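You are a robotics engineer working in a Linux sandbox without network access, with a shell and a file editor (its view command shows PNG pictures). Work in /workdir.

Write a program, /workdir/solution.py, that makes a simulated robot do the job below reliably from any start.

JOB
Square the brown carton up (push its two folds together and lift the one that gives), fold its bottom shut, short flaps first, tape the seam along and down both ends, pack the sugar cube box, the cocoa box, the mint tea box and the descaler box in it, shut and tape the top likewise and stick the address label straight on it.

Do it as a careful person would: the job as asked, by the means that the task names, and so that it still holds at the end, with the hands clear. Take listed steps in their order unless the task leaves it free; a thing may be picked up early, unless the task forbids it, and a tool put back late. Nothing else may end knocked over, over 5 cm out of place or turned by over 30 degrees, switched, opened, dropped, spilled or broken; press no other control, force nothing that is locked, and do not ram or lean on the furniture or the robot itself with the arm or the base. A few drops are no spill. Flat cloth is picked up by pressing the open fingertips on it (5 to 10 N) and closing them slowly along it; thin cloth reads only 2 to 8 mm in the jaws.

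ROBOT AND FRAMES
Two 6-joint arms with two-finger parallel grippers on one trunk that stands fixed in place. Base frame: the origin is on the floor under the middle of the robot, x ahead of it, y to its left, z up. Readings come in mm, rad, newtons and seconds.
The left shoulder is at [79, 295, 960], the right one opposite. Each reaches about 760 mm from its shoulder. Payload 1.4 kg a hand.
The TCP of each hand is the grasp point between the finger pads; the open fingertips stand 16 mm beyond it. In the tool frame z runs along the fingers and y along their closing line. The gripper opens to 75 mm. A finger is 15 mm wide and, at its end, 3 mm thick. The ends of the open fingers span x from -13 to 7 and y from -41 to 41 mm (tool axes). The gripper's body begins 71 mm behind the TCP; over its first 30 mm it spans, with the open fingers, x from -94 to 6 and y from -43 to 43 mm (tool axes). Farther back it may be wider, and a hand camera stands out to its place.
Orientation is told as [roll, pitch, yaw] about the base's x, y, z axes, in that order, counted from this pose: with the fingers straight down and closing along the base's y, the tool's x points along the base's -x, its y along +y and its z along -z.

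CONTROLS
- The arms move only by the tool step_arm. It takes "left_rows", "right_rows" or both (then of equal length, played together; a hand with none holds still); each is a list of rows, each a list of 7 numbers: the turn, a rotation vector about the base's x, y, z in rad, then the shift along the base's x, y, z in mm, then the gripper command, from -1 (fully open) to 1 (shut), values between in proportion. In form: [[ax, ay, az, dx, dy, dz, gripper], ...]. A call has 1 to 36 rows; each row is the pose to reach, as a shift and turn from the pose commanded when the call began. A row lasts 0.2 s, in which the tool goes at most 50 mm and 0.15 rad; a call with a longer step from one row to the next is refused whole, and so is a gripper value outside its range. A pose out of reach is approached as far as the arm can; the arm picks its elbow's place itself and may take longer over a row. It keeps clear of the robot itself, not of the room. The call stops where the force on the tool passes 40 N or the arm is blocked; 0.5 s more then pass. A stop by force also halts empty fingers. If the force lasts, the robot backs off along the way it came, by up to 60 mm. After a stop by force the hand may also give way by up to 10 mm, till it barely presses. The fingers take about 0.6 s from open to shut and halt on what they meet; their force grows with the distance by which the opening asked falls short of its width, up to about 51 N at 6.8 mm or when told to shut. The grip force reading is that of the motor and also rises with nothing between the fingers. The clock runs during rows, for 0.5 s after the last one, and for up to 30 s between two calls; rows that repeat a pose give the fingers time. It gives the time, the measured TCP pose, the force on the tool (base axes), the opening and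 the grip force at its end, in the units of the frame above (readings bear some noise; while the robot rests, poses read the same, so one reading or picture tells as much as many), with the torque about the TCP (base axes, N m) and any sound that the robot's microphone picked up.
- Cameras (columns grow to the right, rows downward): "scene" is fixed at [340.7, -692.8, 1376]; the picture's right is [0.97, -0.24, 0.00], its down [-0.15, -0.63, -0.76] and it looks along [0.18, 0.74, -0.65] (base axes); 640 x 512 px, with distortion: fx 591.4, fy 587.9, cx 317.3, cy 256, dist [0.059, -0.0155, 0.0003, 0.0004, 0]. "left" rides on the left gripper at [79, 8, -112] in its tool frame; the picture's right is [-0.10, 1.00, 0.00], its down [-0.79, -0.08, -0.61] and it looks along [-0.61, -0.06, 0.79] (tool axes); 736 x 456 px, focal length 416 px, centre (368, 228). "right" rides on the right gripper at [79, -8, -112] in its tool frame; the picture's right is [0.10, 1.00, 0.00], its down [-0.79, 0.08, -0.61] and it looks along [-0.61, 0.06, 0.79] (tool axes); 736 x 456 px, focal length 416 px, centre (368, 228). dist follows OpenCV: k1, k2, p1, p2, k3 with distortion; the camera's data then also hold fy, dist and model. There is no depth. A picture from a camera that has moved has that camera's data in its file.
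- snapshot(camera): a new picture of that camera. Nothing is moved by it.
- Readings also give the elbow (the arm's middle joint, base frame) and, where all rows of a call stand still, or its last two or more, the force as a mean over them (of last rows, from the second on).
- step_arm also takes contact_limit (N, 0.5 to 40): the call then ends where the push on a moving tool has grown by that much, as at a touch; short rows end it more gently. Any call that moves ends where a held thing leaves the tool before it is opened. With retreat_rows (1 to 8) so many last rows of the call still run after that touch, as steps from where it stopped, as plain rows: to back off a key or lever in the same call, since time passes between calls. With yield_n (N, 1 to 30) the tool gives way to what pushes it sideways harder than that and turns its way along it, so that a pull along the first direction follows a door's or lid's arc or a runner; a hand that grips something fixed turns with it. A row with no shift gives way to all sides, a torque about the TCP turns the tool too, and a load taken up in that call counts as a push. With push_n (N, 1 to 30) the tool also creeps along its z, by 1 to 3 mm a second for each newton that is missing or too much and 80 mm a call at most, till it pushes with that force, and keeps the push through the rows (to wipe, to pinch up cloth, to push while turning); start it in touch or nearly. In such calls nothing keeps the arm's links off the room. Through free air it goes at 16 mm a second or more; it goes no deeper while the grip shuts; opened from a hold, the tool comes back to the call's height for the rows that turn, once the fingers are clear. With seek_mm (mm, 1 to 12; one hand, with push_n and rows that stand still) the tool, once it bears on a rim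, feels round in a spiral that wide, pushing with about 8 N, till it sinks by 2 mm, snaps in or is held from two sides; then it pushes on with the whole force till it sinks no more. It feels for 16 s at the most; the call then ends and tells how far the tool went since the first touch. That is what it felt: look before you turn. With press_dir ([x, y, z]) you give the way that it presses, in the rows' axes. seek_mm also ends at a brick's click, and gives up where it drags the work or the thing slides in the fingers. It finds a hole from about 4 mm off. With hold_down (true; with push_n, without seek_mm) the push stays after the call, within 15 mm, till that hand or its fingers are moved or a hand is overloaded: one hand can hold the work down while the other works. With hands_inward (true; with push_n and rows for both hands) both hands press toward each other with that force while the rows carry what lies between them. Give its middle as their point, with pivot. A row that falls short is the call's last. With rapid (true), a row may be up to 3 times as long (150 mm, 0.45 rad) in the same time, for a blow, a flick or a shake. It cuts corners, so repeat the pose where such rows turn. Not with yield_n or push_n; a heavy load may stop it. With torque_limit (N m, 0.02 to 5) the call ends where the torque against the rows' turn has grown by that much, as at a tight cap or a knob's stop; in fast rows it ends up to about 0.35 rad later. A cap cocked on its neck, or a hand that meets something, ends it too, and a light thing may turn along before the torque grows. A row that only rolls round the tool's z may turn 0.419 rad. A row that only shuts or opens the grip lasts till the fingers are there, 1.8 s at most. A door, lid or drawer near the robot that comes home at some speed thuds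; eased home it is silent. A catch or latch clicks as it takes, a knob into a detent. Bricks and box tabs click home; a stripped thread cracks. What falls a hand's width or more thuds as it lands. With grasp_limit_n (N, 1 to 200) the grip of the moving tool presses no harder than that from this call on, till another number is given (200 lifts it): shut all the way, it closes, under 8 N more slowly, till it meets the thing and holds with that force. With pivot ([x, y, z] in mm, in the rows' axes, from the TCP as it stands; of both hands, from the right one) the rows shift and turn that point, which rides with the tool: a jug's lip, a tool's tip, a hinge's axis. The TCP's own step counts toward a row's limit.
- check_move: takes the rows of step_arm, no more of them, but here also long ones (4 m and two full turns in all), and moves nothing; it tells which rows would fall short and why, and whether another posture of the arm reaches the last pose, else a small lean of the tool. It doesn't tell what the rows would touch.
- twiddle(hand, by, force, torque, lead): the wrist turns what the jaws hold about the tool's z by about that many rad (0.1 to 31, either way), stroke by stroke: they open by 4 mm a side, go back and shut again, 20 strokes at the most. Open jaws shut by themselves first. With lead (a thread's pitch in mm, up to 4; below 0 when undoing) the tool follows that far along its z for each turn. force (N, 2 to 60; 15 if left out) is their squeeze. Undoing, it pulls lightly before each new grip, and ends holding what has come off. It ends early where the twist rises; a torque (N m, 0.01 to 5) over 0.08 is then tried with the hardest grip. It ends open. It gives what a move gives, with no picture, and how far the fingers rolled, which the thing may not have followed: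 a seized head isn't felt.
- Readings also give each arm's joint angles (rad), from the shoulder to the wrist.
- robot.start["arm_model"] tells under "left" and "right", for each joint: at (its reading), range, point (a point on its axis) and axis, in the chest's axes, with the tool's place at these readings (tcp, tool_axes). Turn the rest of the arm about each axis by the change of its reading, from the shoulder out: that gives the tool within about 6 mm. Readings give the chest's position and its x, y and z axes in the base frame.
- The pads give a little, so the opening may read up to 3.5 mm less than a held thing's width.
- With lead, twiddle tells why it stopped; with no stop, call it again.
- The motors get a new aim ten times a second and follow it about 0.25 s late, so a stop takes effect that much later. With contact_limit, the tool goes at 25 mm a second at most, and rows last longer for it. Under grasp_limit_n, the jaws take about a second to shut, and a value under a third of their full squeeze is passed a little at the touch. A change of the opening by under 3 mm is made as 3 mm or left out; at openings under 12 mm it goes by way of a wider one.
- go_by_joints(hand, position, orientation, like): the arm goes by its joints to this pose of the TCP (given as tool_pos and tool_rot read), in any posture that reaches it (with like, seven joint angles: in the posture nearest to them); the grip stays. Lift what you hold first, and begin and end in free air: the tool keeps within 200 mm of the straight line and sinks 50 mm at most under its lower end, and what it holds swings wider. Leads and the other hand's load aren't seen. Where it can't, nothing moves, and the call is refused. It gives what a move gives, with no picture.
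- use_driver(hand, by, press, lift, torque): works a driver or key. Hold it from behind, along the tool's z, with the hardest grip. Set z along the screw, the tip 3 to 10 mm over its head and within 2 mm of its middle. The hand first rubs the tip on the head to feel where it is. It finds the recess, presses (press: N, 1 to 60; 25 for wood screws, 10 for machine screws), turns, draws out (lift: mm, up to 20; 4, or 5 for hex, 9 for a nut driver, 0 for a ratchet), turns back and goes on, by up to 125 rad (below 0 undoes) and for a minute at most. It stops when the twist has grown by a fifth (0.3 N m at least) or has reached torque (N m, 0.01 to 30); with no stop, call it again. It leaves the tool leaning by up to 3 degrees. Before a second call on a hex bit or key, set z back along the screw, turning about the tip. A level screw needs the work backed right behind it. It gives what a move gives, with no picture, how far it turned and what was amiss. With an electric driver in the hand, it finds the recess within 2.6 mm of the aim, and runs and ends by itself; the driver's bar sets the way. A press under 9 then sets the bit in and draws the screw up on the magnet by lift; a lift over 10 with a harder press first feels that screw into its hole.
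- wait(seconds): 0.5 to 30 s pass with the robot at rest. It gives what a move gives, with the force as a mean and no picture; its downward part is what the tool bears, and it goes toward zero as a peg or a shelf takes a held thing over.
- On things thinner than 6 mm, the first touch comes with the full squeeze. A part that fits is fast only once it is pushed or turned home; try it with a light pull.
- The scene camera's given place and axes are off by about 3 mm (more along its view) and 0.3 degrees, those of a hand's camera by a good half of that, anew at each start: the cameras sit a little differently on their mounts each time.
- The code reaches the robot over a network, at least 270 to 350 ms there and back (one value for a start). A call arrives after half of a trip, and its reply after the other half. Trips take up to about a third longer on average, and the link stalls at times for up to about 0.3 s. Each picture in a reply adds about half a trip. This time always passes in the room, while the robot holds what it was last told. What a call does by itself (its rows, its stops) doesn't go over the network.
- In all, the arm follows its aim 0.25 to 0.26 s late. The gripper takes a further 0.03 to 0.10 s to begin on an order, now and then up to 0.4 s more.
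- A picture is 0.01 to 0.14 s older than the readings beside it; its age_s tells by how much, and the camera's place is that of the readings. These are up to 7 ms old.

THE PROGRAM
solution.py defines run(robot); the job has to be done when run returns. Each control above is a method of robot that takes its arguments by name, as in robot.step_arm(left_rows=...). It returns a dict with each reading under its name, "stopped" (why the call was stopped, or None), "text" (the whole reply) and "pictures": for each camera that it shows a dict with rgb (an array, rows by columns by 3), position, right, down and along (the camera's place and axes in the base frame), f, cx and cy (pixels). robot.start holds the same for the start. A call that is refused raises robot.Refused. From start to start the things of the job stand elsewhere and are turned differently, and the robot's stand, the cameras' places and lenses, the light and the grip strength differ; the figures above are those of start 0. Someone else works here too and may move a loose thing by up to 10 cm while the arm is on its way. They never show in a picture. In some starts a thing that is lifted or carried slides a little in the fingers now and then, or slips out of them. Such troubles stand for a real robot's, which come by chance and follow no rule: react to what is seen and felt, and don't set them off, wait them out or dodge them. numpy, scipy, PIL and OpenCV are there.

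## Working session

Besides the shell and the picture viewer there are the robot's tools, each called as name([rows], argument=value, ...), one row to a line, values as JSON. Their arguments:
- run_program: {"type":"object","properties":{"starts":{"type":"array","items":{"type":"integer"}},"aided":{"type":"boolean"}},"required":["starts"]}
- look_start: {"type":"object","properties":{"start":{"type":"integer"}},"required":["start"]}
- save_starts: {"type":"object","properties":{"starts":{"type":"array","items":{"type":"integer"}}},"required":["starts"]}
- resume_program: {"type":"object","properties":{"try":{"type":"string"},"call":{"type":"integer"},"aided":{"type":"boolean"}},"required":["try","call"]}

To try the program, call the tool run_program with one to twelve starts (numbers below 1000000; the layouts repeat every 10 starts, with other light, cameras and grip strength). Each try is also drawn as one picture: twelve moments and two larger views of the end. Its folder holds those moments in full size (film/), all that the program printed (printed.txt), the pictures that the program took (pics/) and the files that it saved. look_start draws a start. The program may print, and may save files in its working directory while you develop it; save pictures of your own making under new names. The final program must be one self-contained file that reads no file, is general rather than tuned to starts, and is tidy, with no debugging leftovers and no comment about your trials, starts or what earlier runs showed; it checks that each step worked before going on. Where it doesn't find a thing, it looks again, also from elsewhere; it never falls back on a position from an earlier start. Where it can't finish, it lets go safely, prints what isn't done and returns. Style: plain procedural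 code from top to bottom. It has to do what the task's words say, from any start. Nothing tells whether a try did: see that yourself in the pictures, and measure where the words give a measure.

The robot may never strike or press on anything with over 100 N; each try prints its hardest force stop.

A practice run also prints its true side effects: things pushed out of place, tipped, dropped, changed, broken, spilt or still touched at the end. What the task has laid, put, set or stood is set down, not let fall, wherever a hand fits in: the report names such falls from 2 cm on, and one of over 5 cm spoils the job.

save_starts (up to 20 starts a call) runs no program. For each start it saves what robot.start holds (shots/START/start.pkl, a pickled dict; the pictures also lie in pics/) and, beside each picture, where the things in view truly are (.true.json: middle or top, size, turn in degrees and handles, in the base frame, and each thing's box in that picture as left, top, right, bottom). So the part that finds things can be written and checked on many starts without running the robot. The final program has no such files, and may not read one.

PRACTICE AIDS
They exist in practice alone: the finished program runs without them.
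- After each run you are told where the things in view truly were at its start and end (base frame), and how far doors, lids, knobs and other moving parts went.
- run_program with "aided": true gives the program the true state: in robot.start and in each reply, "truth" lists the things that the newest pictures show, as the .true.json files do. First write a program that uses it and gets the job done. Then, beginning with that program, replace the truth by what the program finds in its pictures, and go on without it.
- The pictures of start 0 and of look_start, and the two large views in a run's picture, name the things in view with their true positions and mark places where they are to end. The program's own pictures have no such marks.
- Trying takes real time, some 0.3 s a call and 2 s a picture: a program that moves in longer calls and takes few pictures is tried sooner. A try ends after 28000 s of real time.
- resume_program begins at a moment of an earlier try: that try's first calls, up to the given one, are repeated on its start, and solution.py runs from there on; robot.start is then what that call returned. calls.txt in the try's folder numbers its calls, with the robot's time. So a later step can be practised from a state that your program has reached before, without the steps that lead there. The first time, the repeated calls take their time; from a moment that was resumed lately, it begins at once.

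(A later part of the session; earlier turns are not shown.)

```bash
cd /workdir; wc *.py; cat core.py
```

```text
    31    111   1846 an.py
   289   1321  16249 core.py
    50    245   3492 dev.py
    88    419   6053 dry.py
    10     33    392 ed.py
    10     32    416 exp.py
    22    130   1770 main.py
     7     41    511 maps.py
    13     48    590 mont.py
   355   1754  24949 sight.py
   707   3326  44996 solution.py
   402   2150  31345 steps.py
    20     66   1223 t.py
    15     59    840 zoom.py
  2019   9735 134672 total
"""Make up the brown carton, pack the four boxes in it, tape it shut and label it.

Lengths are in mm, angles in rad and forces in N. Poses are 4 x 4 matrices in the base frame.
"""
from functools import lru_cache
from itertools import product
from types import SimpleNamespace
import cv2
import numpy as np
from scipy.optimize import least_squares
from scipy.sparse.csgraph import dijkstra
from scipy.spatial import ConvexHull
from scipy.spatial.distance import cdist
from scipy.spatial.transform import Rotation

# All that the program knows of the robot and of the things on the table.
G=SimpleNamespace()
class Trouble(Exception):
    """A step has not gone as it should."""
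def require(condition,complaint):
    if not condition: raise Trouble(complaint)

#### Geometry
PI=np.pi
EX,EY,EZ=np.eye(3)
TABLE=750.
CORNERS=np.array(list(product((0.,1.),repeat=3)))
rad=np.radians
norm=np.linalg.norm
def rot(v): return cv2.Rodrigues(np.asarray(v,float))[0]
def rotvec(R): return Rotation.from_matrix(R).as_rotvec()
def Rx(a):
    c,s=np.cos(a),np.sin(a); return np.array([[1,0,0],[0,c,-s],[0,s,c]])
def Ry(a):
    c,s=np.cos(a),np.sin(a); return np.array([[c,0,s],[0,1,0],[-s,0,c]])
def Rz(a):
    c,s=np.cos(a),np.sin(a); return np.array([[c,-s,0],[s,c,0],[0,0,1]])
def unit(v): return np.asarray(v,float)/norm(v)
def azimuth(v): return np.arctan2(v[1],v[0])
def pose(place,R=np.eye(3)):
    M=np.eye(4); M[:3,:3]=R; M[:3,3]=place; return M
def inv(M): return pose(-M[:3,:3].T@M[:3,3],M[:3,:3].T)
def ap(M,points):
    """Apply a pose to points."""
    return np.asarray(points,float)@M[:3,:3].T+M[:3,3]
def shift(M,d): return pose(M[:3,3]+d,M[:3,:3])
def nudge(x):
    """Small pose change from a shift and a turn, the turn in mm on a lever of 200 mm."""
    return pose(x[:3],rot(np.asarray(x[3:6])/200))
def slid(M,dx,dy,turn=0.,about=(0,0,0)):
    """M slid on the table and turned about the upright through one of its own points."""
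    p=ap(M,about); return pose(p+[dx,dy,0],Rz(turn))@pose(-p)@M
def blend(A,B,t): return pose(A[:3,3]+(B[:3,3]-A[:3,3])*t,rot(rotvec(B[:3,:3]@A[:3,:3].T)*t)@A[:3,:3])
def apart(A,B):
    """Distance and angle between two poses."""
    return norm(B[:3,3]-A[:3,3]),norm(rotvec(B[:3,:3]@A[:3,:3].T))
def alike(A,B,distance,angle): return all(np.less(apart(A,B),(distance,angle)))
def slab(corner,a,b,c): return corner+CORNERS@np.array([a,b,c])
def block(low,high): return low+CORNERS*np.subtract(high,low)
def cloud(slabs,step=12.):
    """Points that fill these slabs."""
    points=[]
    for s in slabs:
        sides=s[[4,2,1]]-s[0]
        grid=np.meshgrid(*[np.linspace(0,1,int(norm(v)/step)+2) if norm(v)>5 else [0.5] for v in sides])
        points.append(s[0]+np.reshape(grid,(3,-1)).T@sides)
    return np.concatenate(points)
def slab_gap(points,slabs):
    """Least distance from the points to the slabs; below zero inside one."""
    gaps=[]
    for s in slabs:
        sides=s[[4,2,1]]-s[0]; size=norm(sides,axis=1); d=abs((points-s.mean(0))@sides.T/size)-size/2
        gaps.append((norm(np.maximum(d,0),axis=1)+np.minimum(d.max(1),0)).min())
    return min(gaps)

#### The arms
SIDE={'left':1.,'right':-1.}
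OTHER={'left':'right','right':'left'}
DOWN=np.diag([-1.,1,-1])
LIMITS=np.array([[-2.583,3.019],[-1.536,2.059],[0.45,3.054],[-1.536,1.536],[0.035,3.107],[-2.059,2.059]])
# Joint stiffness in N m per rad, and how far friction holds each joint behind its aim.
STIFFNESS=np.array([80,80,80,10,10,10.])
FRICTION=np.array([4,11,9,10,9,7])/1000
# The middle of the fingertips, and their edge on the camera's side, in the tool frame.
TIP=np.array([-3,0,16.])
NAIL=np.array([7,0,16.])
def shoulder(h): return np.array([60,300*SIDE[h],960.])
def chain(h,q):
    """Nominal tool pose, and the places of the joints and of the wrist motor."""
    s=-SIDE[h]; R=Rz(s*q[0]); joints=[shoulder(h)+R@[20,0,0]]
    for angle,link in zip(q[1:4],([0,0,264],[-60,0,245],[0,0,74])):
        R=R@Ry(angle); joints.append(joints[-1]+R@link)
    joints.append(joints[-1]-R[:,0]*52); R=R@Rx(s*(q[4]-PI/2))@Rz(s*q[5])
    return pose(joints[3]+R@[44,0,166.3],R),joints
def forward(h,q): return chain(h,q)[0]
def inverse(h,M):
    """Nominal joint angles for a tool pose, or None."""
    s=-SIDE[h]; wrist=ap(M,[-44,0,-166.3])-shoulder(h); swing=azimuth(wrist); R=Rz(-swing)@M[:3,:3]
    pitch=(np.arctan2(R[0,2],R[2,2])+0.5)%(2*PI)-0.5; lean=-np.arcsin(np.clip(R[1,2],-1,1))
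    roll=azimuth(((Ry(pitch)@Rx(lean)).T@R)[:,0])
    r=np.hypot(wrist[0],wrist[1])-20-74*np.sin(pitch); z=wrist[2]-74*np.cos(pitch); forearm=np.hypot(245,60)
    c=(r*r+z*z-264**2-forearm**2)/(2*264*forearm)
    if abs(c)>1: return None
    bend=np.arccos(c); upper=np.arctan2(r,z)-np.arctan2(forearm*np.sin(bend),264+forearm*c); elbow=bend+np.arctan2(60,245)
    return np.array([s*swing,upper,elbow,pitch-upper-elbow,PI/2+s*lean,s*roll])
def posed(h,q,errors=None):
    """True tool pose at these joint readings."""
    e=G.errors[h] if errors is None else errors
    return pose(shoulder(h))@nudge(e[6:12])@pose(-shoulder(h))@forward(h,q+e[:6]/200)
def angles(h,M):
    """Joint readings at which the tool truly has this pose, or None."""
    e=G.errors[h]; q=inverse(h,pose(shoulder(h))@inv(nudge(e[6:12]))@pose(-shoulder(h))@M)
    return None if q is None else q-e[:6]/200
def room(h,*poses):
    """How far the joints stay from their limits in these poses; below zero out of reach."""
    least=9.
    for M in poses:
        q=angles(h,M)
        if q is None: return -1.
        least=min(least,(q-LIMITS[:,0]).min(),(LIMITS[:,1]-q).min())
    return least
def jacobian(h,q,point):
    """Metres that a point of the tool goes for each rad of each joint."""
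    moved=np.array([ap(forward(h,q+d),point) for d in np.eye(6)*1e-5])
    return (moved-ap(forward(h,q),point)).T*100
def press(h,M,force,point=TIP):
    """The aim that makes the soft arm push with this force while its tool is held at M."""
    q=angles(h,M)
    if q is None or not np.any(force): return M
    return posed(h,q+jacobian(h,q,point).T@force/STIFFNESS)
def facing(heading,tilt,roll=0.):
    """Tool axes with the fingers tilted from straight down toward a heading."""
    return Rz(heading)@Ry(-tilt)@Rz(roll)@DOWN
def tip(place,R,point=TIP):
    """Tool pose that puts a point of the tool at a place."""
    return pose(place-R@point,R)
def touch(place,normal,R):
    """Tool pose whose shut fingertips just reach a surface."""
    m=abs(R.T@normal); return tip(place+normal*(m[0]*10+m[1]*3.3),R)
def reading(h): return pose(G.last[h+'_tool_pos'],Rotation.from_euler('xyz',G.last[h+'_tool_rot']).as_matrix()@DOWN)
def joints(h): return np.delete(G.last[h+'_joint angles'],2)
def here(h): return posed(h,joints(h))
def width(h): return G.last[h+'_gripper_width']

#### Moving
def forget_aim(h):
    """Take the arm's present pose for its aim."""
    G.sent[h]=reading(h); G.q[h]=joints(h); G.aim[h]=here(h); G.lag[h]=np.zeros(6); G.trim[h]=np.zeros(6)
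def command(h,M):
    """The pose to send so that the tool truly gets to M, against joint friction and its load."""
    q=angles(h,M); require(q is not None,f'a pose is out of reach of the {h} arm')
    G.lag[h]=np.clip(G.lag[h]+4*(q-G.q[h]),-FRICTION,FRICTION); G.q[h]=q
    weight,centre=G.weight[h]; sag=jacobian(h,q,centre)[2]*weight/STIFFNESS if weight else 0
    return forward(h,q+G.lag[h]+G.trim[h]+sag)
def steps(A,B,stride,turn): return max(1,int(np.ceil(max(np.divide(apart(A,B),(stride,turn))))))
def play(paths,openings={},**options):
    """Send the hands through these poses, one a row, with these openings. Returns what the robot said."""
    rows={h:[] for h in paths}; sent=dict(G.sent); count=len(next(iter(paths.values()))); said=''
    widths={h:np.broadcast_to(openings.get(h,G.opening[h]),count) for h in paths}
    for i in range(count):
        new={h:command(h,path[i]) for h,path in paths.items()}; n=max(steps(sent[h],new[h],48,0.145) for h in paths)
        for h in paths:
            rows[h]+=[(blend(sent[h],new[h],(j+1)/n),widths[h][i]) for j in range(n)]; G.aim[h]=paths[h][i]
        sent.update(new)
    for i in range(0,len(next(iter(rows.values()))),36):
        call={}
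        for h in paths:
            A=G.sent[h]; part=rows[h][i:i+36]; G.sent[h],G.opening[h]=part[-1]
            call[h+'_rows']=[np.r_[rotvec(M[:3,:3]@A[:3,:3].T),M[:3,3]-A[:3,3],1-w/37.5].round(5).tolist() for M,w in part]
        G.last=G.robot.step_arm(**call,**options); said+=G.last['text']
        if G.last['stopped'] or 'out of reach' in G.last['text']:
            for h in paths: forget_aim(h); G.adrift.add(h)
            raise Trouble(f"a move was cut short ({G.last['stopped'] or 'out of reach'})")
    return said
def anchor(h):
    """Make the arm's aim known again after a move that was cut short."""
    M=forward(h,G.q[h]); turn=Rotation.from_matrix(M[:3,:3]@DOWN).as_euler('xyz'); G.adrift.discard(h)
    try: G.last=G.robot.go_by_joints(hand=h,position=M[:3,3].tolist(),orientation=turn.tolist())
    except G.robot.Refused: return
    G.sent[h]=M; G.lag[h]=np.zeros(6); G.trim[h]=np.zeros(6)
def move(stride,turn=None,hold=0,openings={},**goals):
    """Go straight through a pose or a list of poses for each hand, by at most stride and turn a row."""
    goals={h:[G.aim[h]]+(way if isinstance(way,list) else [way]) for h,way in goals.items()}
    paths={h:[] for h in goals}; turn=turn or min(0.13,stride*0.005)
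    for k in range(1,len(next(iter(goals.values())))):
        n=max(steps(way[k-1],way[k],stride,turn) for way in goals.values())
        for h,way in goals.items(): paths[h]+=[blend(way[k-1],way[k],(i+1)/n) for i in range(n)]
    return play({h:path+path[-1:]*hold for h,path in paths.items()},openings)
def miss(h,point=TIP):
    """From where a point of the tool should be to where it is."""
    return ap(here(h),point)-ap(G.aim[h],point)
def settle(*hands,within=1.5,point=TIP):
    """In free air, take out what the hands are off their aims."""
    for _ in range(3):
        off=[h for h in hands if norm(miss(h,point))>within or apart(here(h),G.aim[h])[1]>within*0.012]
        if not off: return
        for h in off:
            error=G.q[h]-joints(h); lag=np.where(abs(error)>0.003,np.sign(error)*FRICTION,G.lag[h]); onward=lag*G.lag[h]>0
            G.trim[h]=np.clip(G.trim[h]+np.where(onward,error,error/2),-0.06,0.06); G.lag[h]=np.where(onward,G.lag[h],lag*0.6)
        play({h:[G.aim[h]]*2 for h in off})
def grip(h,opening,**options): play({h:[G.aim[h]]*5},{h:opening},**options)
def wait(seconds): G.last=G.robot.wait(seconds=seconds)

#### Keeping clear
FINGER=np.array([(7,0,16),(-13,0,16),(7,3.5,16),(-13,3.5,16),(7,0,-71),(7,23,-62),(7,23,-71),(7,6,-8),(-62,0,-48),(-62,0,-71),(-62,23,-62),(-62,23,-71)],float)
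HAND_BALLS=np.array([(-3,0,0,12),(-22,0,-42,36),(-44,0,-85,62),(-44,0,-150,38),(-44,0,-205,42),(80,0,-114,28),(30,0,-158,14)],float)
TRUNK=block((98,-280,760),(102,280,920))
def hand_parts(w):
    """Convex pieces of a hand that is open by w: fingers, their slides, body, motor, camera, bracket and wrist."""
    parts=[FINGER*[1,s,1]+[0,s*w/2,0] for s in(1,-1)]
    for s in(1,-1): parts+=[block((-96,s*w/2,-72),(-36,s*(w/2+24),-50)),block((-36,s*(w/2+23),-80),(8,s*(w/2-39),-62))]
    parts+=[block((-94,-43,-101),(6,43,-71)),block((-76,-32,-240),(-12,32,-100)),block((62,-24,-132),(98,24,-96))]
    return parts+[slab(np.array([-12,-6,-198]),(82,0,65),(0,12,0),(0,0,16)),block((-84,-45,-290),(-4,45,-200))]
@lru_cache(None)
def hand_planes(w): return [np.unique(ConvexHull(part).equations.round(4),axis=0) for part in hand_parts(w)]
def hand_gaps(M,w,points):
    """How far each point is from a hand, up to 99."""
    local=ap(inv(M),points); gaps=np.full(len(points),99.); near=np.flatnonzero((abs(local-[0,0,-135])<[150,110,205]).all(1))
    for planes in hand_planes(round(w)): gaps[near]=np.minimum(gaps[near],(local[near]@planes[:,:3].T+planes[:,3]).max(1))
    return gaps
def hand_height(M,w):
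    """Height over the table of a hand's lowest part, the fingers aside."""
    return ap(M,np.concatenate(hand_parts(w)[2:]))[:,2].min()-TABLE
def carried(h,M): return np.c_[ap(M,G.load[h][:,:3]),G.load[h][:,3]]
def links(h,q):
    """Balls (centre, radius) round the links of an arm."""
    at=chain(h,q)[1]
    return np.array([np.r_[a+(b-a)*t,r] for a,b,r,n in zip(at,at[1:],(40,40,42,36),(5,5,1,1)) for t in np.arange(1,n+1)/n])
def arm_balls(h,q,w):
    M=posed(h,q); hand=np.c_[ap(M,HAND_BALLS[:,:3]),HAND_BALLS[:,3]]; hand[:2,3]+=w/2
    return np.r_[hand,links(h,q),carried(h,M)]
def obstacles():
    """Points of all that the arms must keep clear of, and where each thing's points begin."""
    groups=[cloud(solids(name),15) for name in G.things]+[cloud([TRUNK],25)]
    if G.carton: groups.append(cloud(panels(G.carton)))
    return np.concatenate(groups),np.cumsum([0]+[len(g) for g in groups[:-1]])
def clearances(h,q,w,things):
    """Distances of an arm and its load from each thing, from the table and from the other arm."""
    points,first=things; M=posed(h,q); load=carried(h,M); balls=np.r_[links(h,q),load]
    gaps=np.minimum((cdist(points,balls[:,:3])-balls[:,3]).min(1),hand_gaps(M,w,points))
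    height=(load[:,2]-load[:,3]-TABLE+5).min(initial=hand_height(M,w))
    own=arm_balls(h,q,w); other=arm_balls(OTHER[h],G.q[OTHER[h]],width(OTHER[h]))
    return np.r_[np.minimum.reduceat(gaps,first),height,(cdist(own[:,:3],other[:,:3])-own[:,3:]-other[:,3]).min()]
def route(h,goal,w):
    """Joint angles to pass through on the way to a pose, by a lazy search over lifted and backed-off postures."""
    things=obstacles(); ends=[G.q[h],angles(h,goal)]; given=[clearances(h,q,w,things) for q in ends]
    def lack(q):
        """By how much a posture comes too near to something; near the ends of the way, their own gaps must do."""
        need=np.minimum(28,np.min([gaps+50*abs(q-end).max() for gaps,end in zip(given,ends)],0))-3
        return (need-clearances(h,q,w,things)).max()
    def toll(a,b):
        worst=0.
        for q in np.linspace(a,b,int(abs(a-b).max()/0.04)+2)[1:]:
            worst=max(worst,lack(q))
            if worst>25: break
        return (worst/7)**2
    if toll(*ends)<0.05: return np.array(ends)
    random=np.random.default_rng(0); stops=[]
    for M in(G.aim[h],goal):
        inward=unit((shoulder(h)-M[:3,3])*[1,1,0])
        for back,up,near in((40,0,0),(90,0,0),(0,50,0),(0,110,0),(0,180,0),(50,60,0),(80,130,0),(0,80,60),(0,160,80)):
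            stops.append(shift(M,-M[:3,2]*back+EZ*up+inward*near))
    for _ in range(70):
        place=random.uniform([250,-80,930],[520,420,1130])*[1,SIDE[h],1]
        stops.append(pose(place,facing(*random.uniform([-1.2,0,-1.2],[0.4,1.2,1.2])*[SIDE[h],1,1])))
    nodes=np.array(ends+[q for q in(angles(h,M) for M in stops if room(h,M)>0.06) if lack(q)<3])
    cost=cdist(nodes,nodes,'chebyshev')+0.05; known=np.zeros(cost.shape,bool)
    while True:
        toward=dijkstra(cost+1e3*~known*(known.sum()>240),indices=1,return_predecessors=True)[1]; way=[0]
        while way[-1]!=1: way.append(toward[way[-1]])
        new=[edge for edge in zip(way,way[1:]) if not known[edge]]
        if not new: break
        i,j=new[-1 if 1 in new[-1] else 0]; known[i,j]=known[j,i]=True; cost[i,j]=cost[j,i]=cost[i,j]+toll(nodes[i],nodes[j])
    log('  route',h,len(way)-2,known.sum()//2,'lack %.0f'%(7*max(toll(nodes[i],nodes[j]) for i,j in zip(way,way[1:]))**.5))
    return nodes[way]
def travel(openings={},**goals):
    """Take each hand in turn to its pose, round all that is in the way."""
    for h,M in goals.items():
        require(room(h,M)>0,f'a pose is out of reach of the {h} arm')
        if h in G.adrift: anchor(h)
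        opening=openings.get(h,G.opening[h]); way=route(h,M,max(width(h),opening)); path=[]
        for a,b in zip(way,way[1:]):
            leg=[posed(h,a),posed(h,b)]
            while max(steps(A,B,42,0.13) for A,B in zip(leg,leg[1:]))>1:
                leg=[posed(h,q) for q in np.linspace(a,b,len(leg)+1+len(leg)//6)]
            path+=leg[1:]+leg[-1:]
        half=len(path)//2; path+=path[-1:]*max(0,4-half)
        play({h:path},{h:[G.opening[h]]*half+[opening]*(len(path)-half)})
def park(*hands): travel(**{h:posed(h,G.park[h]) for h in hands or SIDE if abs(G.q[h]-G.park[h]).max()>0.01})
```

```bash
cd /workdir; cat sight.py
```

```text
#### The things
CARD=3.2
BOXES={'sugar cube box':('blue',(88,52,36)),'cocoa box':('red',(90,50,40)),'mint tea box':('green',(75,54,40)),'descaler box':('yellow',(80,46,30))}
# The gun's frame has its origin in the roller, x from the handle to the roller and z along the roller.
HUB=np.array([-105.5,59,0])
GUN_BALLS=np.array([(0,0,0,30),(-50,15,0,38),(-105,59,0,62),(-180,32,0,22),(-230,32,0,22),(-280,32,0,22)],float)
GUN_SOLIDS=[block((-295,20,-15),(-160,45,15)),block((-60,-14,-29),(14,45,29)),*[ap(pose(HUB,Rz(a)),block((-51,-21,-29),(51,21,29))) for a in np.arange(4)*PI/4]]
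GUN_RED=[block((-295,22,-13),(-165,43,13)),HUB+[(36*np.cos(a),36*np.sin(a),26) for a in np.arange(20)*PI/10]]
# The leaflet's frame lies in the middle of its front edge, the label's in its middle.
LEAFLET=slab(np.array([0,-210,0]),(134,0,265),(0,420,0),(2,0,-1))
LABEL=block((-57,-38,-0.2),(57,38,0.2))
def appearance(name):
    """A thing's colour, the parts that show it, and the height of its frame."""
    if name in BOXES:
        size=G.sizes[name]; return BOXES[name][0],[block(-size/2,size/2)],TABLE+size[2]/2
    return {'tape gun':('red',GUN_RED,779),'label':('white',[LABEL],825),'leaflet':('white',[LEAFLET],TABLE)}[name]
def solids(name):
    """Slabs that hold a thing, where it stands."""
    if name=='tape gun': parts=GUN_SOLIDS
    elif name=='beyond the boxes': parts=[block((250,0,0),(700,60,95))]
    elif name=='label': parts=[block((-35,-61,-75),(86,61,0)),LABEL]
    else: parts=appearance(name)[1]
    return ap(G.things[name],parts)
def carton(frame,skew,flaps):
    """A state of the carton.

    The frame lies in the middle of the front wall's outside, with x along that wall, y from bottom to top and z inward.
    The skew is the angle between front and side wall. The flaps are front, right, back and left, first at the bottom.
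    """
    return SimpleNamespace(frame=frame,skew=skew,flaps=np.array(flaps,float))
def centre(c): return np.array([75*np.cos(c.skew),0,CARD+75*np.sin(c.skew)])
def panels(c):
    """The four walls and eight flaps as slabs."""
    side=np.array([np.cos(c.skew),0,np.sin(c.skew)])*150; folds=np.array([[-105,0,CARD],[105,0,CARD]]); folds=np.r_[folds,folds[::-1]+side]
    slabs=np.zeros((12,8,3))
    for i,(a,b) in enumerate(zip(folds,np.roll(folds,-1,0))):
        along=unit(b-a); out=np.array([along[2],0,-along[0]]); half=47. if i%2 else 50.5
        slabs[i]=slab(a-EY*half,b-a,EY*2*half,out*CARD)
        for k,end in((i,-EY),(i+4,EY)):
            cos,sin=np.cos(c.flaps[k]),np.sin(c.flaps[k]); face=out*cos+end*sin
            slabs[4+k]=slab(a+along*3+end*half+(out-face)*CARD/2,b-a-6*along,(end*cos-out*sin)*76.3,face*CARD)
    return ap(c.frame,slabs)
def middle(c=None):
    """Upright frame in the carton's middle, with y along its long walls toward the robot's left."""
    c=c or G.carton; y=unit(c.frame[:3,0]*[1,1,0]); y*=np.sign(y[1])
    return pose(ap(c.frame,centre(c)),np.c_[np.cross(y,EZ),y,EZ])
def placed(M,c=None):
    """The carton as it would be with its middle at M."""
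    c=c or G.carton; return carton(M@inv(middle(c))@c.frame,c.skew,c.flaps)
def lying(c): return abs(c.frame[2,1])<0.5
def upper_flaps(c):
    """Numbers of the flaps at the upper end of the standing carton: the near and far long one, the left and right short one."""
    first=0 if c.frame[2,1]<0 else 4; at=ap(inv(middle(c)),panels(carton(c.frame,c.skew,np.zeros(8))).mean(1))[4+first:8+first]
    return first+np.array([at[:,0].argmin(),at[:,0].argmax(),at[:,1].argmax(),at[:,1].argmin()])
def folded(flaps,angle):
    """The carton as it would be with these flaps at this angle."""
    c=carton(G.carton.frame,G.carton.skew,G.carton.flaps); c.flaps[flaps]=angle; return c
def flat(frame): return carton(frame,rad(2.2),np.zeros(8))

#### Pictures
# Shares of red, green and blue once a camera is balanced so that the card reads CARD_COLOUR.
CARD_COLOUR=np.array([1.25,1.03,0.77])
HUES={'white':(.325,.333,.342),'card':(.41,.338,.252),'tape':(.5,.335,.165),'red':(.55,.23,.22),'yellow':(.46,.39,.15),'green':(.23,.46,.31),'blue':(.17,.29,.54),'teal':(.15,.41,.44)}
# For each colour, the mix of the channels in which its edges stand out.
CONTRAST={'white':(0,0,.4),'card':(1,0,-1),'red':(1,-1,0),'yellow':(.5,.5,-1),'green':(-.5,1,-.5),'blue':(-.5,-.5,1)}
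def mount(h):
    """Nominal pose of a hand's camera in its tool frame."""
    along=unit([-0.61,-0.06*SIDE[h],0.79]); down=unit(np.cross(along,[-0.1*SIDE[h],1,0]))
    return pose([79,8*SIDE[h],-112],np.c_[np.cross(down,along),down,along])
def camera_pose(p,errors=None):
    e=G.errors[p['name']] if errors is None else errors
    return p['given']@nudge(e) if p['name']=='scene' else posed(p['name'],p['joints'],e)@p['given']@nudge(e[12:])
def project(p,points):
    Q=ap(inv(p['pose']),points); z=np.maximum(Q[...,2],5); x=Q[...,0]/z; y=Q[...,1]/z
    k1,k2,p1,p2,k3=p.get('dist',np.zeros(5)); r=np.minimum(x*x+y*y,1.5); g=1+r*(k1+r*(k2+r*k3))
    x,y=x*g+2*p1*x*y+p2*(r+2*x*x),y*g+p1*(r+2*y*y)+2*p2*x*y
    return np.stack([x*p['f']+p['cx'],y*p.get('fy',p['f'])+p['cy']],-1)-0.5
def depth(p,points): return ap(inv(p['pose']),points)[...,2]
def lookup(image,pixels):
    """The image's values at these pixels; zero beyond its border."""
    u=np.rint(pixels).astype(int); size=np.array(image.shape[1::-1]); v=np.clip(u,0,size-1)
    return image[v[...,1],v[...,0]]*(u==v).all(-1)
def paint(p,parts,balls=()):
    """Where convex parts and balls show in a picture."""
    mask=np.zeros(p['rgb'].shape[:2],'u1')
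    for part in parts:
        if depth(p,part).min()>15: cv2.fillConvexPoly(mask,cv2.convexHull(np.clip(project(p,part),-5e3,5e3).astype('i4')),1)
    for ball in balls:
        z=depth(p,ball[:3])
        if z>ball[3]: cv2.circle(mask,project(p,ball[:3]).astype(int).tolist(),int(1.15*ball[3]*p['f']/z),1,-1)
    return mask
def arm_shadow(p,h,q):
    """What an arm and its load hide in a picture."""
    M=posed(h,q); parts=hand_parts(width(h)); balls=carried(h,M)
    if p['name']==h: parts=parts[:7]
    else: balls=np.r_[balls,links(h,q),[np.r_[shoulder(h),55]]]
    return paint(p,[ap(M,part) for part in parts],balls)
def snap(name):
    """A new picture, with its camera's true pose and the pixels that the arms leave open."""
    p=G.robot.snapshot(camera=name)['pictures'][name]; p['name']=name; p['given']=pose(p['position'],np.c_[p['right'],p['down'],p['along']])
    if name in SIDE: p['given']=inv(reading(name))@p['given']; p['joints']=joints(name)
    p['pose']=camera_pose(p); grow=9 if name=='scene' else 21
    p['open']=cv2.dilate(sum(arm_shadow(p,h,joints(h)) for h in SIDE),np.ones((grow,grow),'u1'))==0
    keep_picture(p)
    return p
def balanced(p,blur): return cv2.GaussianBlur(p['rgb'].astype('f4'),(0,0),blur)*G.gains[p['name']].astype('f4')
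def coloured(p,colour):
    """Where a picture has this colour."""
    image=balanced(p,1.)+0.03; shares=image/image.sum(2,keepdims=True)
    nearest=cdist(shares.reshape(-1,3),list(HUES.values())).argmin(1).reshape(shares.shape[:2]); names=list(HUES)
    if colour=='white': return (nearest==0)&(image.min(2)>1.25)
    return np.isin(nearest,[names.index(n) for n in(('card','tape') if colour=='card' else(colour,))])
def outline(p,parts,step):
    """Points along the outline of convex parts: the corners that each lies between, how far along, and its outward normal."""
    corners=np.concatenate(parts); pixels=project(p,corners); first=np.cumsum([0]+[len(part) for part in parts])
    hulls=[a+cv2.convexHull(pixels[a:b].astype('f4'),returnPoints=False)[:,0] for a,b in zip(first,first[1:])]
    i=np.concatenate(hulls); j=np.concatenate([np.roll(hull,-1) for hull in hulls]); run=pixels[j]-pixels[i]
    normals=np.c_[run[:,1],-run[:,0]]/np.maximum(norm(run,axis=1,keepdims=True),1e-9)
    counts=np.rint(norm(corners[j]-corners[i],axis=1)/step).astype(int); edge=np.repeat(np.arange(len(i)),counts)
    t=np.concatenate([(np.arange(n)+0.5)/max(n,1) for n in counts])[:,None]; points=corners[i[edge]]*(1-t)+corners[j[edge]]*t
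    keep=depth(p,points)>40; starts=np.cumsum([0]+[len(hull) for hull in hulls[:-1]])
    for out in(1.5,3,6):
        beyond=(project(p,points)+normals[edge]*out)@normals.T-(normals*pixels[i]).sum(1)
        keep&=np.maximum.reduceat(beyond,starts,axis=1).min(1)>0
    return i[edge][keep],j[edge][keep],t[keep],normals[edge][keep]
def between(parts,i,j,t):
    corners=np.concatenate(parts); return corners[i]*(1-t)+corners[j]*t
def search(pictures,colour,shape,span,step,turns):
    """The slide (dx, dy, turn) at which shape(dx, dy, turn) best frames the colour."""
    maps=[(p,coloured(p,colour)*p['open'],p['open']) for p in pictures]; best=np.zeros(3)
    for span,step,turns in((span,step,turns),(step*1.5,step/2,np.linspace(-1,1,5)*np.ptp(turns)/len(turns))):
        grid=np.array([(x,y,0) for x,y in product(np.arange(-span,span+1,step),repeat=2)]); found=[]
        for turn in best[2]+turns:
            parts=shape(best[0],best[1],turn); score=np.zeros(len(grid))
            for p,mask,seen in maps:
                i,j,t,normals=outline(p,parts,8); some=slice(None,None,1+len(i)//70); points=between(parts,i,j,t)[some]
                if not len(points): continue
                out=normals[some]@p['pose'][:3,:2].T*step*0.8
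                inner,outer=(project(p,grid[:,None]+points+side*out) for side in(-1,1))
                both=lookup(seen,inner)&lookup(seen,outer)
                score+=(both*(lookup(mask,inner)*1.2-0.2-lookup(mask,outer))).mean(1)
            found.append((score.max(),*(best[:2]+grid[score.argmax(),:2]),turn))
        best=np.array(max(found)[1:])
    return best
def edges(contrast,pixels,normals,radius):
    """Along each normal, the place where the contrast falls most steeply, and whether it is an edge."""
    offsets=np.arange(-radius-1,radius+1.1,0.5); at=(pixels[:,None]+normals[:,None]*offsets[:,None]).astype('f4')
    profile=cv2.remap(contrast,at[...,0],at[...,1],cv2.INTER_LINEAR,borderMode=cv2.BORDER_REPLICATE)
    fall=profile[:,:-4]-profile[:,4:]; offsets=offsets[2:-2]
    k=np.clip((fall*(1-0.3*abs(offsets)/radius)).argmax(1),1,len(offsets)-2); a,b,c=(fall[np.arange(len(k)),k+d] for d in(-1,0,1))
    offset=offsets[k]+0.25*np.clip((a-c)/np.minimum(a-2*b+c,-1e-6),-2,2)
    return pixels+normals*offset[:,None],b>0.07
def refine(pictures,colour,shape,start,spread,radii):
    """Fit shape(*x) to the edges in the pictures, x being within about spread of start; the radii of the search are in mm.

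    Returns x, the share of the outline that is in view, the share of that which meets an edge, and how well x is known.
    """
    contrasts=[balanced(p,0.7)@np.float32(CONTRAST[colour]) for p in pictures]; x=np.array(start,float)
    def misfit(x,matches):
        parts=shape(*x)
        return np.concatenate([((project(p,between(parts,*where))-edge)*normals).sum(1)/slack for p,where,edge,normals,slack in matches]+[(x-start)/spread])
    for radius in radii:
        parts=shape(*x); matches=[]; whole=seen=0; step=np.clip(np.ptp(np.concatenate(parts),axis=0).max()/30,3,7)
        for p,contrast in zip(pictures,contrasts):
            i,j,t,normals=outline(p,parts,step); points=between(parts,i,j,t); pixels=project(p,points); whole+=len(i)
            shown=lookup(p['open'],pixels+normals*3)&lookup(p['open'],pixels-normals*3); seen+=shown.sum()
            if not shown.any(): continue
            reach=max(2.5,radius*p['f']/np.median(depth(p,points)))
            edge,real=edges(contrast,pixels,normals,reach); ok=shown&real&lookup(p['open'],edge)
            matches.append((p,(i[ok],j[ok],t[ok]),edge[ok],normals[ok],reach/4))
        if sum(len(m[2]) for m in matches)<12: return SimpleNamespace(x=x,seen=seen/max(whole,1),agree=0.,known=np.diag(1/np.square(spread)))
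        fit=least_squares(misfit,x,loss='cauchy',x_scale=spread,max_nfev=12,args=(matches,)); x=fit.x
    return SimpleNamespace(x=x,seen=seen/whole,agree=(abs(fit.fun[:-len(x)])<2.2).sum()/seen,known=fit.jac.T@fit.jac)
def doubt(fit):
    """Standard error of a fitted slide, in mm on a lever of 100 mm."""
    return norm(np.sqrt(np.diag(np.linalg.inv(fit.known))[:3])*[1,1,100])
def behind_things(p,place,*spared):
    """The picture with those pixels shut that things nearer than a place may hide."""
    nearer=[part for name in G.things if name not in spared for part in solids(name) if norm(part.mean(0)-p['pose'][:3,3])<norm(place-p['pose'][:3,3])]
    return dict(p,open=p['open']&(cv2.dilate(paint(p,nearer),np.ones((5,5),'u1'))==0))
def locate(name,pictures,guess,span,turn):
    """A thing's pose within span and turn of a guess, or None."""
    colour,parts,height=appearance(name); guess=shift(guess,EZ*(height-guess[2,3])); pivot=np.concatenate(parts).mean(0)
    def shape(*x): return [ap(slid(guess,*x,pivot),part) for part in parts]
    size=np.ptp(np.concatenate(parts),axis=0).max(); step=20 if name=='leaflet' else 9
    start=search(pictures,colour,shape,span,step,np.linspace(-turn,turn,3+int(turn*size/step/1.5)))
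    pictures=[behind_things(p,ap(slid(guess,*start,pivot),pivot),name) for p in pictures]
    fit=refine(pictures,colour,shape,start,[30,30,0.4],(step*1.2,step/2,3,2))
    fill=[coloured(p,colour)[(paint(p,shape(*fit.x))>0)&p['open']] for p in pictures]; fill=np.concatenate(fill+[[0]]).mean()
    log('  locate',name,[p['name'] for p in pictures],fit.x,'seen %.2f agree %.2f fill %.2f doubt %.1f'%(fit.seen,fit.agree,fill,doubt(fit)))
    if fit.agree>(0.45 if name=='leaflet' else 0.6) and fill>0.45 and fit.seen>0.3 and doubt(fit)<4: return slid(guess,*fit.x,pivot)
    return None
def fit_carton(pictures,c,span):
    """Fit a state of the carton to the pictures: its place, and its skew where it lies or else its upper flaps."""
    def state(dx,dy,turn,*bends):
        new=carton(slid(c.frame,dx,dy,turn,centre(c)),c.skew,c.flaps)
        if bends and lying(c): new.skew=max(c.skew+bends[0],0.03)
        elif bends: new.flaps[loose]+=bends
        return new
    def shape(*x): return panels(state(*x))
    def cover(x):
        """Card within the outline less all else within it, in square mm."""
        parts=shape(*x); return sum((paint(p,parts)*weight).sum() for p,weight in zip(pictures,weights))/len(pictures)
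    loose=[0] if lying(c) else upper_flaps(c); place=ap(c.frame,centre(c))
    pictures=[behind_things(p,place) for p in pictures]
    for p in pictures:
        if p['name']=='scene': p['open']&=~G.drawings
    weights=[(coloured(p,'card')*2.-1)*p['open']*(depth(p,place)/p['f'])**2 for p in pictures]
    x=np.r_[search(pictures,'card',shape,span,14,np.linspace(-0.7,0.7,15)),np.zeros(len(loose))]
    for k,axis in zip(loose,np.eye(len(x))[3:]):
        bends=np.arange(-0.4,0.41,0.1) if lying(c) else np.r_[0,np.arange(-1.4,1.8,0.15)-c.flaps[k]]
        x=x+axis*max(bends,key=lambda bend: cover(x+axis*bend)-700*abs(bend))
    fit=refine(pictures,'card',shape,x,[30,30,0.3]+[0.1]*len(loose),(14,7,4,2.5))
    fit.carton=state(*fit.x); fit.cover=cover(fit.x); fit.good=fit.agree>0.6 and fit.seen>0.35 and doubt(fit)<3
    log('  carton',[p['name'] for p in pictures],fit.x[:2],np.degrees(fit.x[2:]),'seen %.2f agree %.2f doubt %.1f cover %.0f'%(fit.seen,fit.agree,doubt(fit),fit.cover))
    return fit

#### Looking
# Where things are first looked for, how far round that, and by how much they may be turned.
USUAL={'leaflet':((710,-80),160,0.45),'tape gun':((630,-440),170,0.6),'label':((630,220),170,0.7),**{name:((440,240),240,PI/2) for name in sorted(BOXES,reverse=True)}}
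def looking(h,target,heading,elevation,distance,row=110,roll=0.):
    """Tool pose whose camera has the target in this row, above the fingers."""
    along=Rz(heading)@Ry(elevation)@EX; right=Rz(heading)@EY
    R=np.c_[right,np.cross(along,right),along]@Rz(roll)@Rx(np.arctan2(row-228,416))
    return pose(target-along*distance,R)@inv(mount(h))
def overlook(h,target,distance,aside=0.,elevation=1.15):
    """A picture of the target from a free pose of a hand, or None where there is none."""
    things=obstacles(); heading=azimuth(target-shoulder(h))+aside
    ways=product(np.arange(-1.2,1.21,0.3),np.arange(-0.45,0.31,0.15),(1,1.2,0.85,1.45))
    for turn,rise,scale in sorted(ways,key=lambda way: abs(way[0])*0.4+abs(way[1])+abs(way[2]-1)):
        M=looking(h,target,heading+turn,elevation+rise,distance*scale)
        if room(h,M)>0.1 and M[0,3]>180 and M[2,3]>TABLE+120 and clearances(h,angles(h,M),75,things).min()>25:
            travel(**{h:M},openings={h:75}); return snap(h)
    return None
def glances(h,target,distance):
    """Pictures of the surroundings of a place, each from elsewhere."""
    for offset,aside,scale in(((0,0),0,1),((0,0),0.7,1.3),((80,0),-0.7,1.3),((-80,80),0,1.3),((-80,-80),0,1.3),((80,80),0,1.3)):
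        p=overlook(h,target+np.r_[offset,0],distance*scale,aside)
        if p is not None: yield p
def find(name,scene=None):
    """Find a thing in a picture of the scene, or else with a hand's camera."""
    place,span,turn=USUAL[name]; guess=G.things.get(name,pose([*place,TABLE])); h='right' if name in('tape gun','leaflet') else 'left'
    target=ap(guess,np.concatenate(appearance(name)[1]).mean(0)); M=locate(name,[scene or snap('scene')],guess,span,turn)
    if M is None:
        for p in glances(h,target,350):
            M=locate(name,[p],guess,span,turn)
            if M is not None: break
    require(M is not None,f'the {name} is not to be seen'); G.things[name]=M; compare(name)
def spot(name,h):
    """Take a thing's place anew from a hand close over it. It must still be about where it was."""
    M=locate(name,[snap(h)],G.things[name],20,0.2)
    require(M is not None and alike(M,G.things[name],25,0.25),f'the {name} has been moved'); G.things[name]=M; compare(name)
def see_carton(*states,span=130,retreat=True):
    """Find the carton, which is in one of these states. Where it is hidden and the arms may retreat, look again and from elsewhere."""
    def judge(pictures):
        fit=max((fit_carton(pictures,c,span) for c in states),key=lambda fit: fit.cover)
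        if fit.good: G.carton=fit.carton; G.outcomes=[]; compare('carton')
        return fit.good
    if judge([snap('scene')]) or not retreat: return
    park(); scene=snap('scene')
    if judge([scene]): return
    for h in SIDE:
        for p in glances(h,ap(states[0].frame,centre(states[0])),450):
            if judge([scene,p]): return
        park(h)
    raise Trouble('the carton is not to be seen')
def confirm_carton():
    """With the hands about to touch it, check that the carton has not been moved meanwhile."""
    fit=fit_carton([snap('scene')],G.carton,130); same=alike(middle(fit.carton),middle(),8,0.07); compare('carton',fit.carton)
    require(same or not fit.good and fit.seen<0.5,'the carton is not where it was')
def choose_parking(p):
    """For each arm, the posture out of the way that hides least of the table from the scene camera."""
    table=paint(p,[block((280,-430,TABLE),(660,330,TABLE+150))])
    postures=[np.r_[swing,bends,PI/2,0] for swing in(-0.9,-1.4,-0.4) for bends in((0,1.7,1.2),(-0.5,2.1,1.2))]
    for h in SIDE: G.park[h]=min(postures,key=lambda q: (arm_shadow(p,h,q)&table).sum()+400*abs(q[0]+0.9))
def survey():
    """Find the flat carton and all the other things."""
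    park(); p=snap('scene'); G.drawings=np.zeros_like(p['open']); G.things.clear()
    see_carton(G.carton or flat(pose([470,-30,TABLE],Rz(-PI/2))),span=200); G.carton=flat(G.carton.frame); balance(p,G.carton)
    for name in USUAL: find(name,p)
    G.table_front=np.concatenate([panels(G.carton),*map(solids,BOXES)])[...,0].min()
    G.things['beyond the boxes']=pose([0,max(G.things[name][1,3] for name in BOXES)+120,TABLE])
    drawn=coloured(p,'card')&(paint(p,solids('leaflet'))>0)
    G.drawings=cv2.dilate(drawn.astype('u1'),np.ones((5,5),'u1'))>0
def balance(p,c):
    """Set a camera's colours by the card."""
    G.gains[p['name']]=CARD_COLOUR/np.median(p['rgb'][(paint(p,panels(c))>0)&p['open']],0)

#### Calibration
# Expected size of an arm's errors: six joint offsets, then shift and turn of its base and of its camera.
ARM_SPREAD=np.array([2.5,6,6,8,6,8,10,5,4,1.5,3,1.5,2,2,3,0.8,0.8,0.8])
SCENE_SPREAD=np.array([3,3,6,1,1,1])
def aloft(h,q):
    """Whether a hand is well above all that stands on the table, and over the middle of it."""
    points=ap(forward(h,q),np.concatenate(hand_parts(75)))
    return points[:,2].min()>TABLE+100 and 170<points[:,0].min() and points[:,0].max()<630 and (points[:,1]*SIDE[h]).min()>-280
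def calibration_views(h,p,count):
    """Postures from which a hand's camera sees the flat carton, chosen to tell most about the arm's errors."""
    random=np.random.default_rng(1); parts=panels(G.carton); options=[]
    for _ in range(4000):
        target=ap(G.carton.frame,[*random.uniform([0,-70],[150,70]),0])
        turn,*way=random.uniform([-1.7,0.7,230,70,-0.9],[1.7,1.7,430,150,0.9])
        M=looking(h,target,azimuth(target-shoulder(h))+turn,*way)
        if room(h,M)<0.12 or not aloft(h,angles(h,M)): continue
        q=angles(h,M); view=dict(p,pose=M@mount(h)); i,j,t,normals=outline(view,parts,20); points=between(parts,i,j,t); pixels=project(view,points)
        shown=lookup(p['open'],pixels)
        def moved(camera): return ((project(dict(p,pose=camera),points)-pixels)*normals).sum(1)[shown]
        own=np.array([moved(view['pose']@nudge(d)) for d in np.eye(6)])
        if shown.mean()<0.4 or np.linalg.eigvalsh(own@own.T)[0]<0.04: continue
        effect=np.array([moved(posed(h,q,G.errors[h]+d)@mount(h)@nudge(d[12:])) for d in np.diag(ARM_SPREAD)/10])
        options.append((q,effect@effect.T*3))
        if len(options)==80: break
    known=np.eye(18); chosen=[]
    for _ in range(min(count,len(options))):
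        q,gain=options.pop(np.argmax([np.linalg.slogdet(known+gain)[1] for _,gain in options])); known=known+gain; chosen.append(q)
    return chosen
def resect(p,radii):
    """A camera's pose in the flat carton's frame from one picture, with the weights that it deserves; or None."""
    given=inv(G.carton.frame)@p['pose']; parts=panels(flat(np.eye(4)))
    fit=refine([p],'card',lambda *x: ap(p['pose']@inv(given@nudge(x)),parts),np.zeros(6),[40]*6,radii)
    if fit.agree<0.7: return None
    noise=np.linalg.inv(fit.known)*(2.5/4)**-2+np.diag([.5,.5,.5,1,1,1])*(0.02 if p['name']=='scene' else 0.3)
    return p,given@nudge(fit.x),np.linalg.cholesky(np.linalg.inv(noise)).T*0.6
def adjust(sightings):
    """Fit the errors of both arms and of the scene camera, and the carton's place, to all the sightings."""
    def misfit(x):
        errors=dict(zip(('left','right','scene'),np.split(x[:42],[18,36]))); back=inv(slid(G.carton.frame,*x[42:44],x[44]/200)); terms=[]
        for p,seen,weights in sightings:
            E=inv(seen)@back@camera_pose(p,errors[p['name']]); terms.append(weights@np.r_[E[:3,3],rotvec(E[:3,:3])*200])
        return np.concatenate(terms+[x/np.r_[ARM_SPREAD,ARM_SPREAD,SCENE_SPREAD,30,30,30]])
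    fit=least_squares(misfit,np.r_[G.errors['left'],G.errors['right'],G.errors['scene'],0,0,0],loss='cauchy' if len(sightings)>6 else 'soft_l1',f_scale=2.5,max_nfev=15); x=fit.x
    G.errors=dict(zip(('left','right','scene'),np.split(x[:42],[18,36]))); G.carton=flat(slid(G.carton.frame,*x[42:44],x[44]/200))
    for h in SIDE: G.aim[h]=posed(h,G.q[h])
    log('  adjust',len(sightings),'rms %.2f'%np.sqrt(np.mean(fit.fun**2)))
def calibrate():
    """Learn where the arms and cameras truly are by looking at the flat carton from many postures."""
    G.errors={'left':np.zeros(18),'right':np.zeros(18),'scene':np.zeros(6)}; park(); first=snap('scene')
    darkest=first['rgb'].min(2); G.gains['scene']=2.25/np.median(first['rgb'][darkest>np.percentile(darkest,93)],0)
    G.carton=G.carton or flat(pose([470,-30,TABLE],Rz(-PI/2))); see_carton(G.carton,span=200); G.carton=flat(G.carton.frame); balance(first,G.carton)
    sightings=[s for s in[resect(behind_things(first,G.carton.frame[:3,3]),(6,4,2.5))] if s]
    for h in('right','left'):
        views=calibration_views(h,snap(h),12); before=len(sightings); log('  views',len(views))
        while views:
            q=views.pop(np.argmin([abs(q-G.q[h]).max() for q in views]))
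            if not all(aloft(h,between) for between in np.linspace(G.q[h],q,10)): travel(**{h:posed(h,np.array([0.3,0.2,1.5,1.2,PI/2,0]))})
            travel(**{h:posed(h,q)}); p=snap(h)
            if len(sightings)==before: balance(p,G.carton)
            sighting=resect(p,(40,24,12,6,3,2))
            if sighting:
                sightings.append(sighting); balance(p,G.carton)
                if len(sightings)-before<4: adjust(sightings)
        park(h); require(len(sightings)-before>=6,f'the {h} camera did not find the carton often enough'); adjust(sightings)
    fit=fit_carton([snap('scene')],G.carton,130); log('  errors',G.errors)
    require(not fit.good or alike(fit.carton.frame,G.carton.frame,8,0.04),'the carton has been moved')
```

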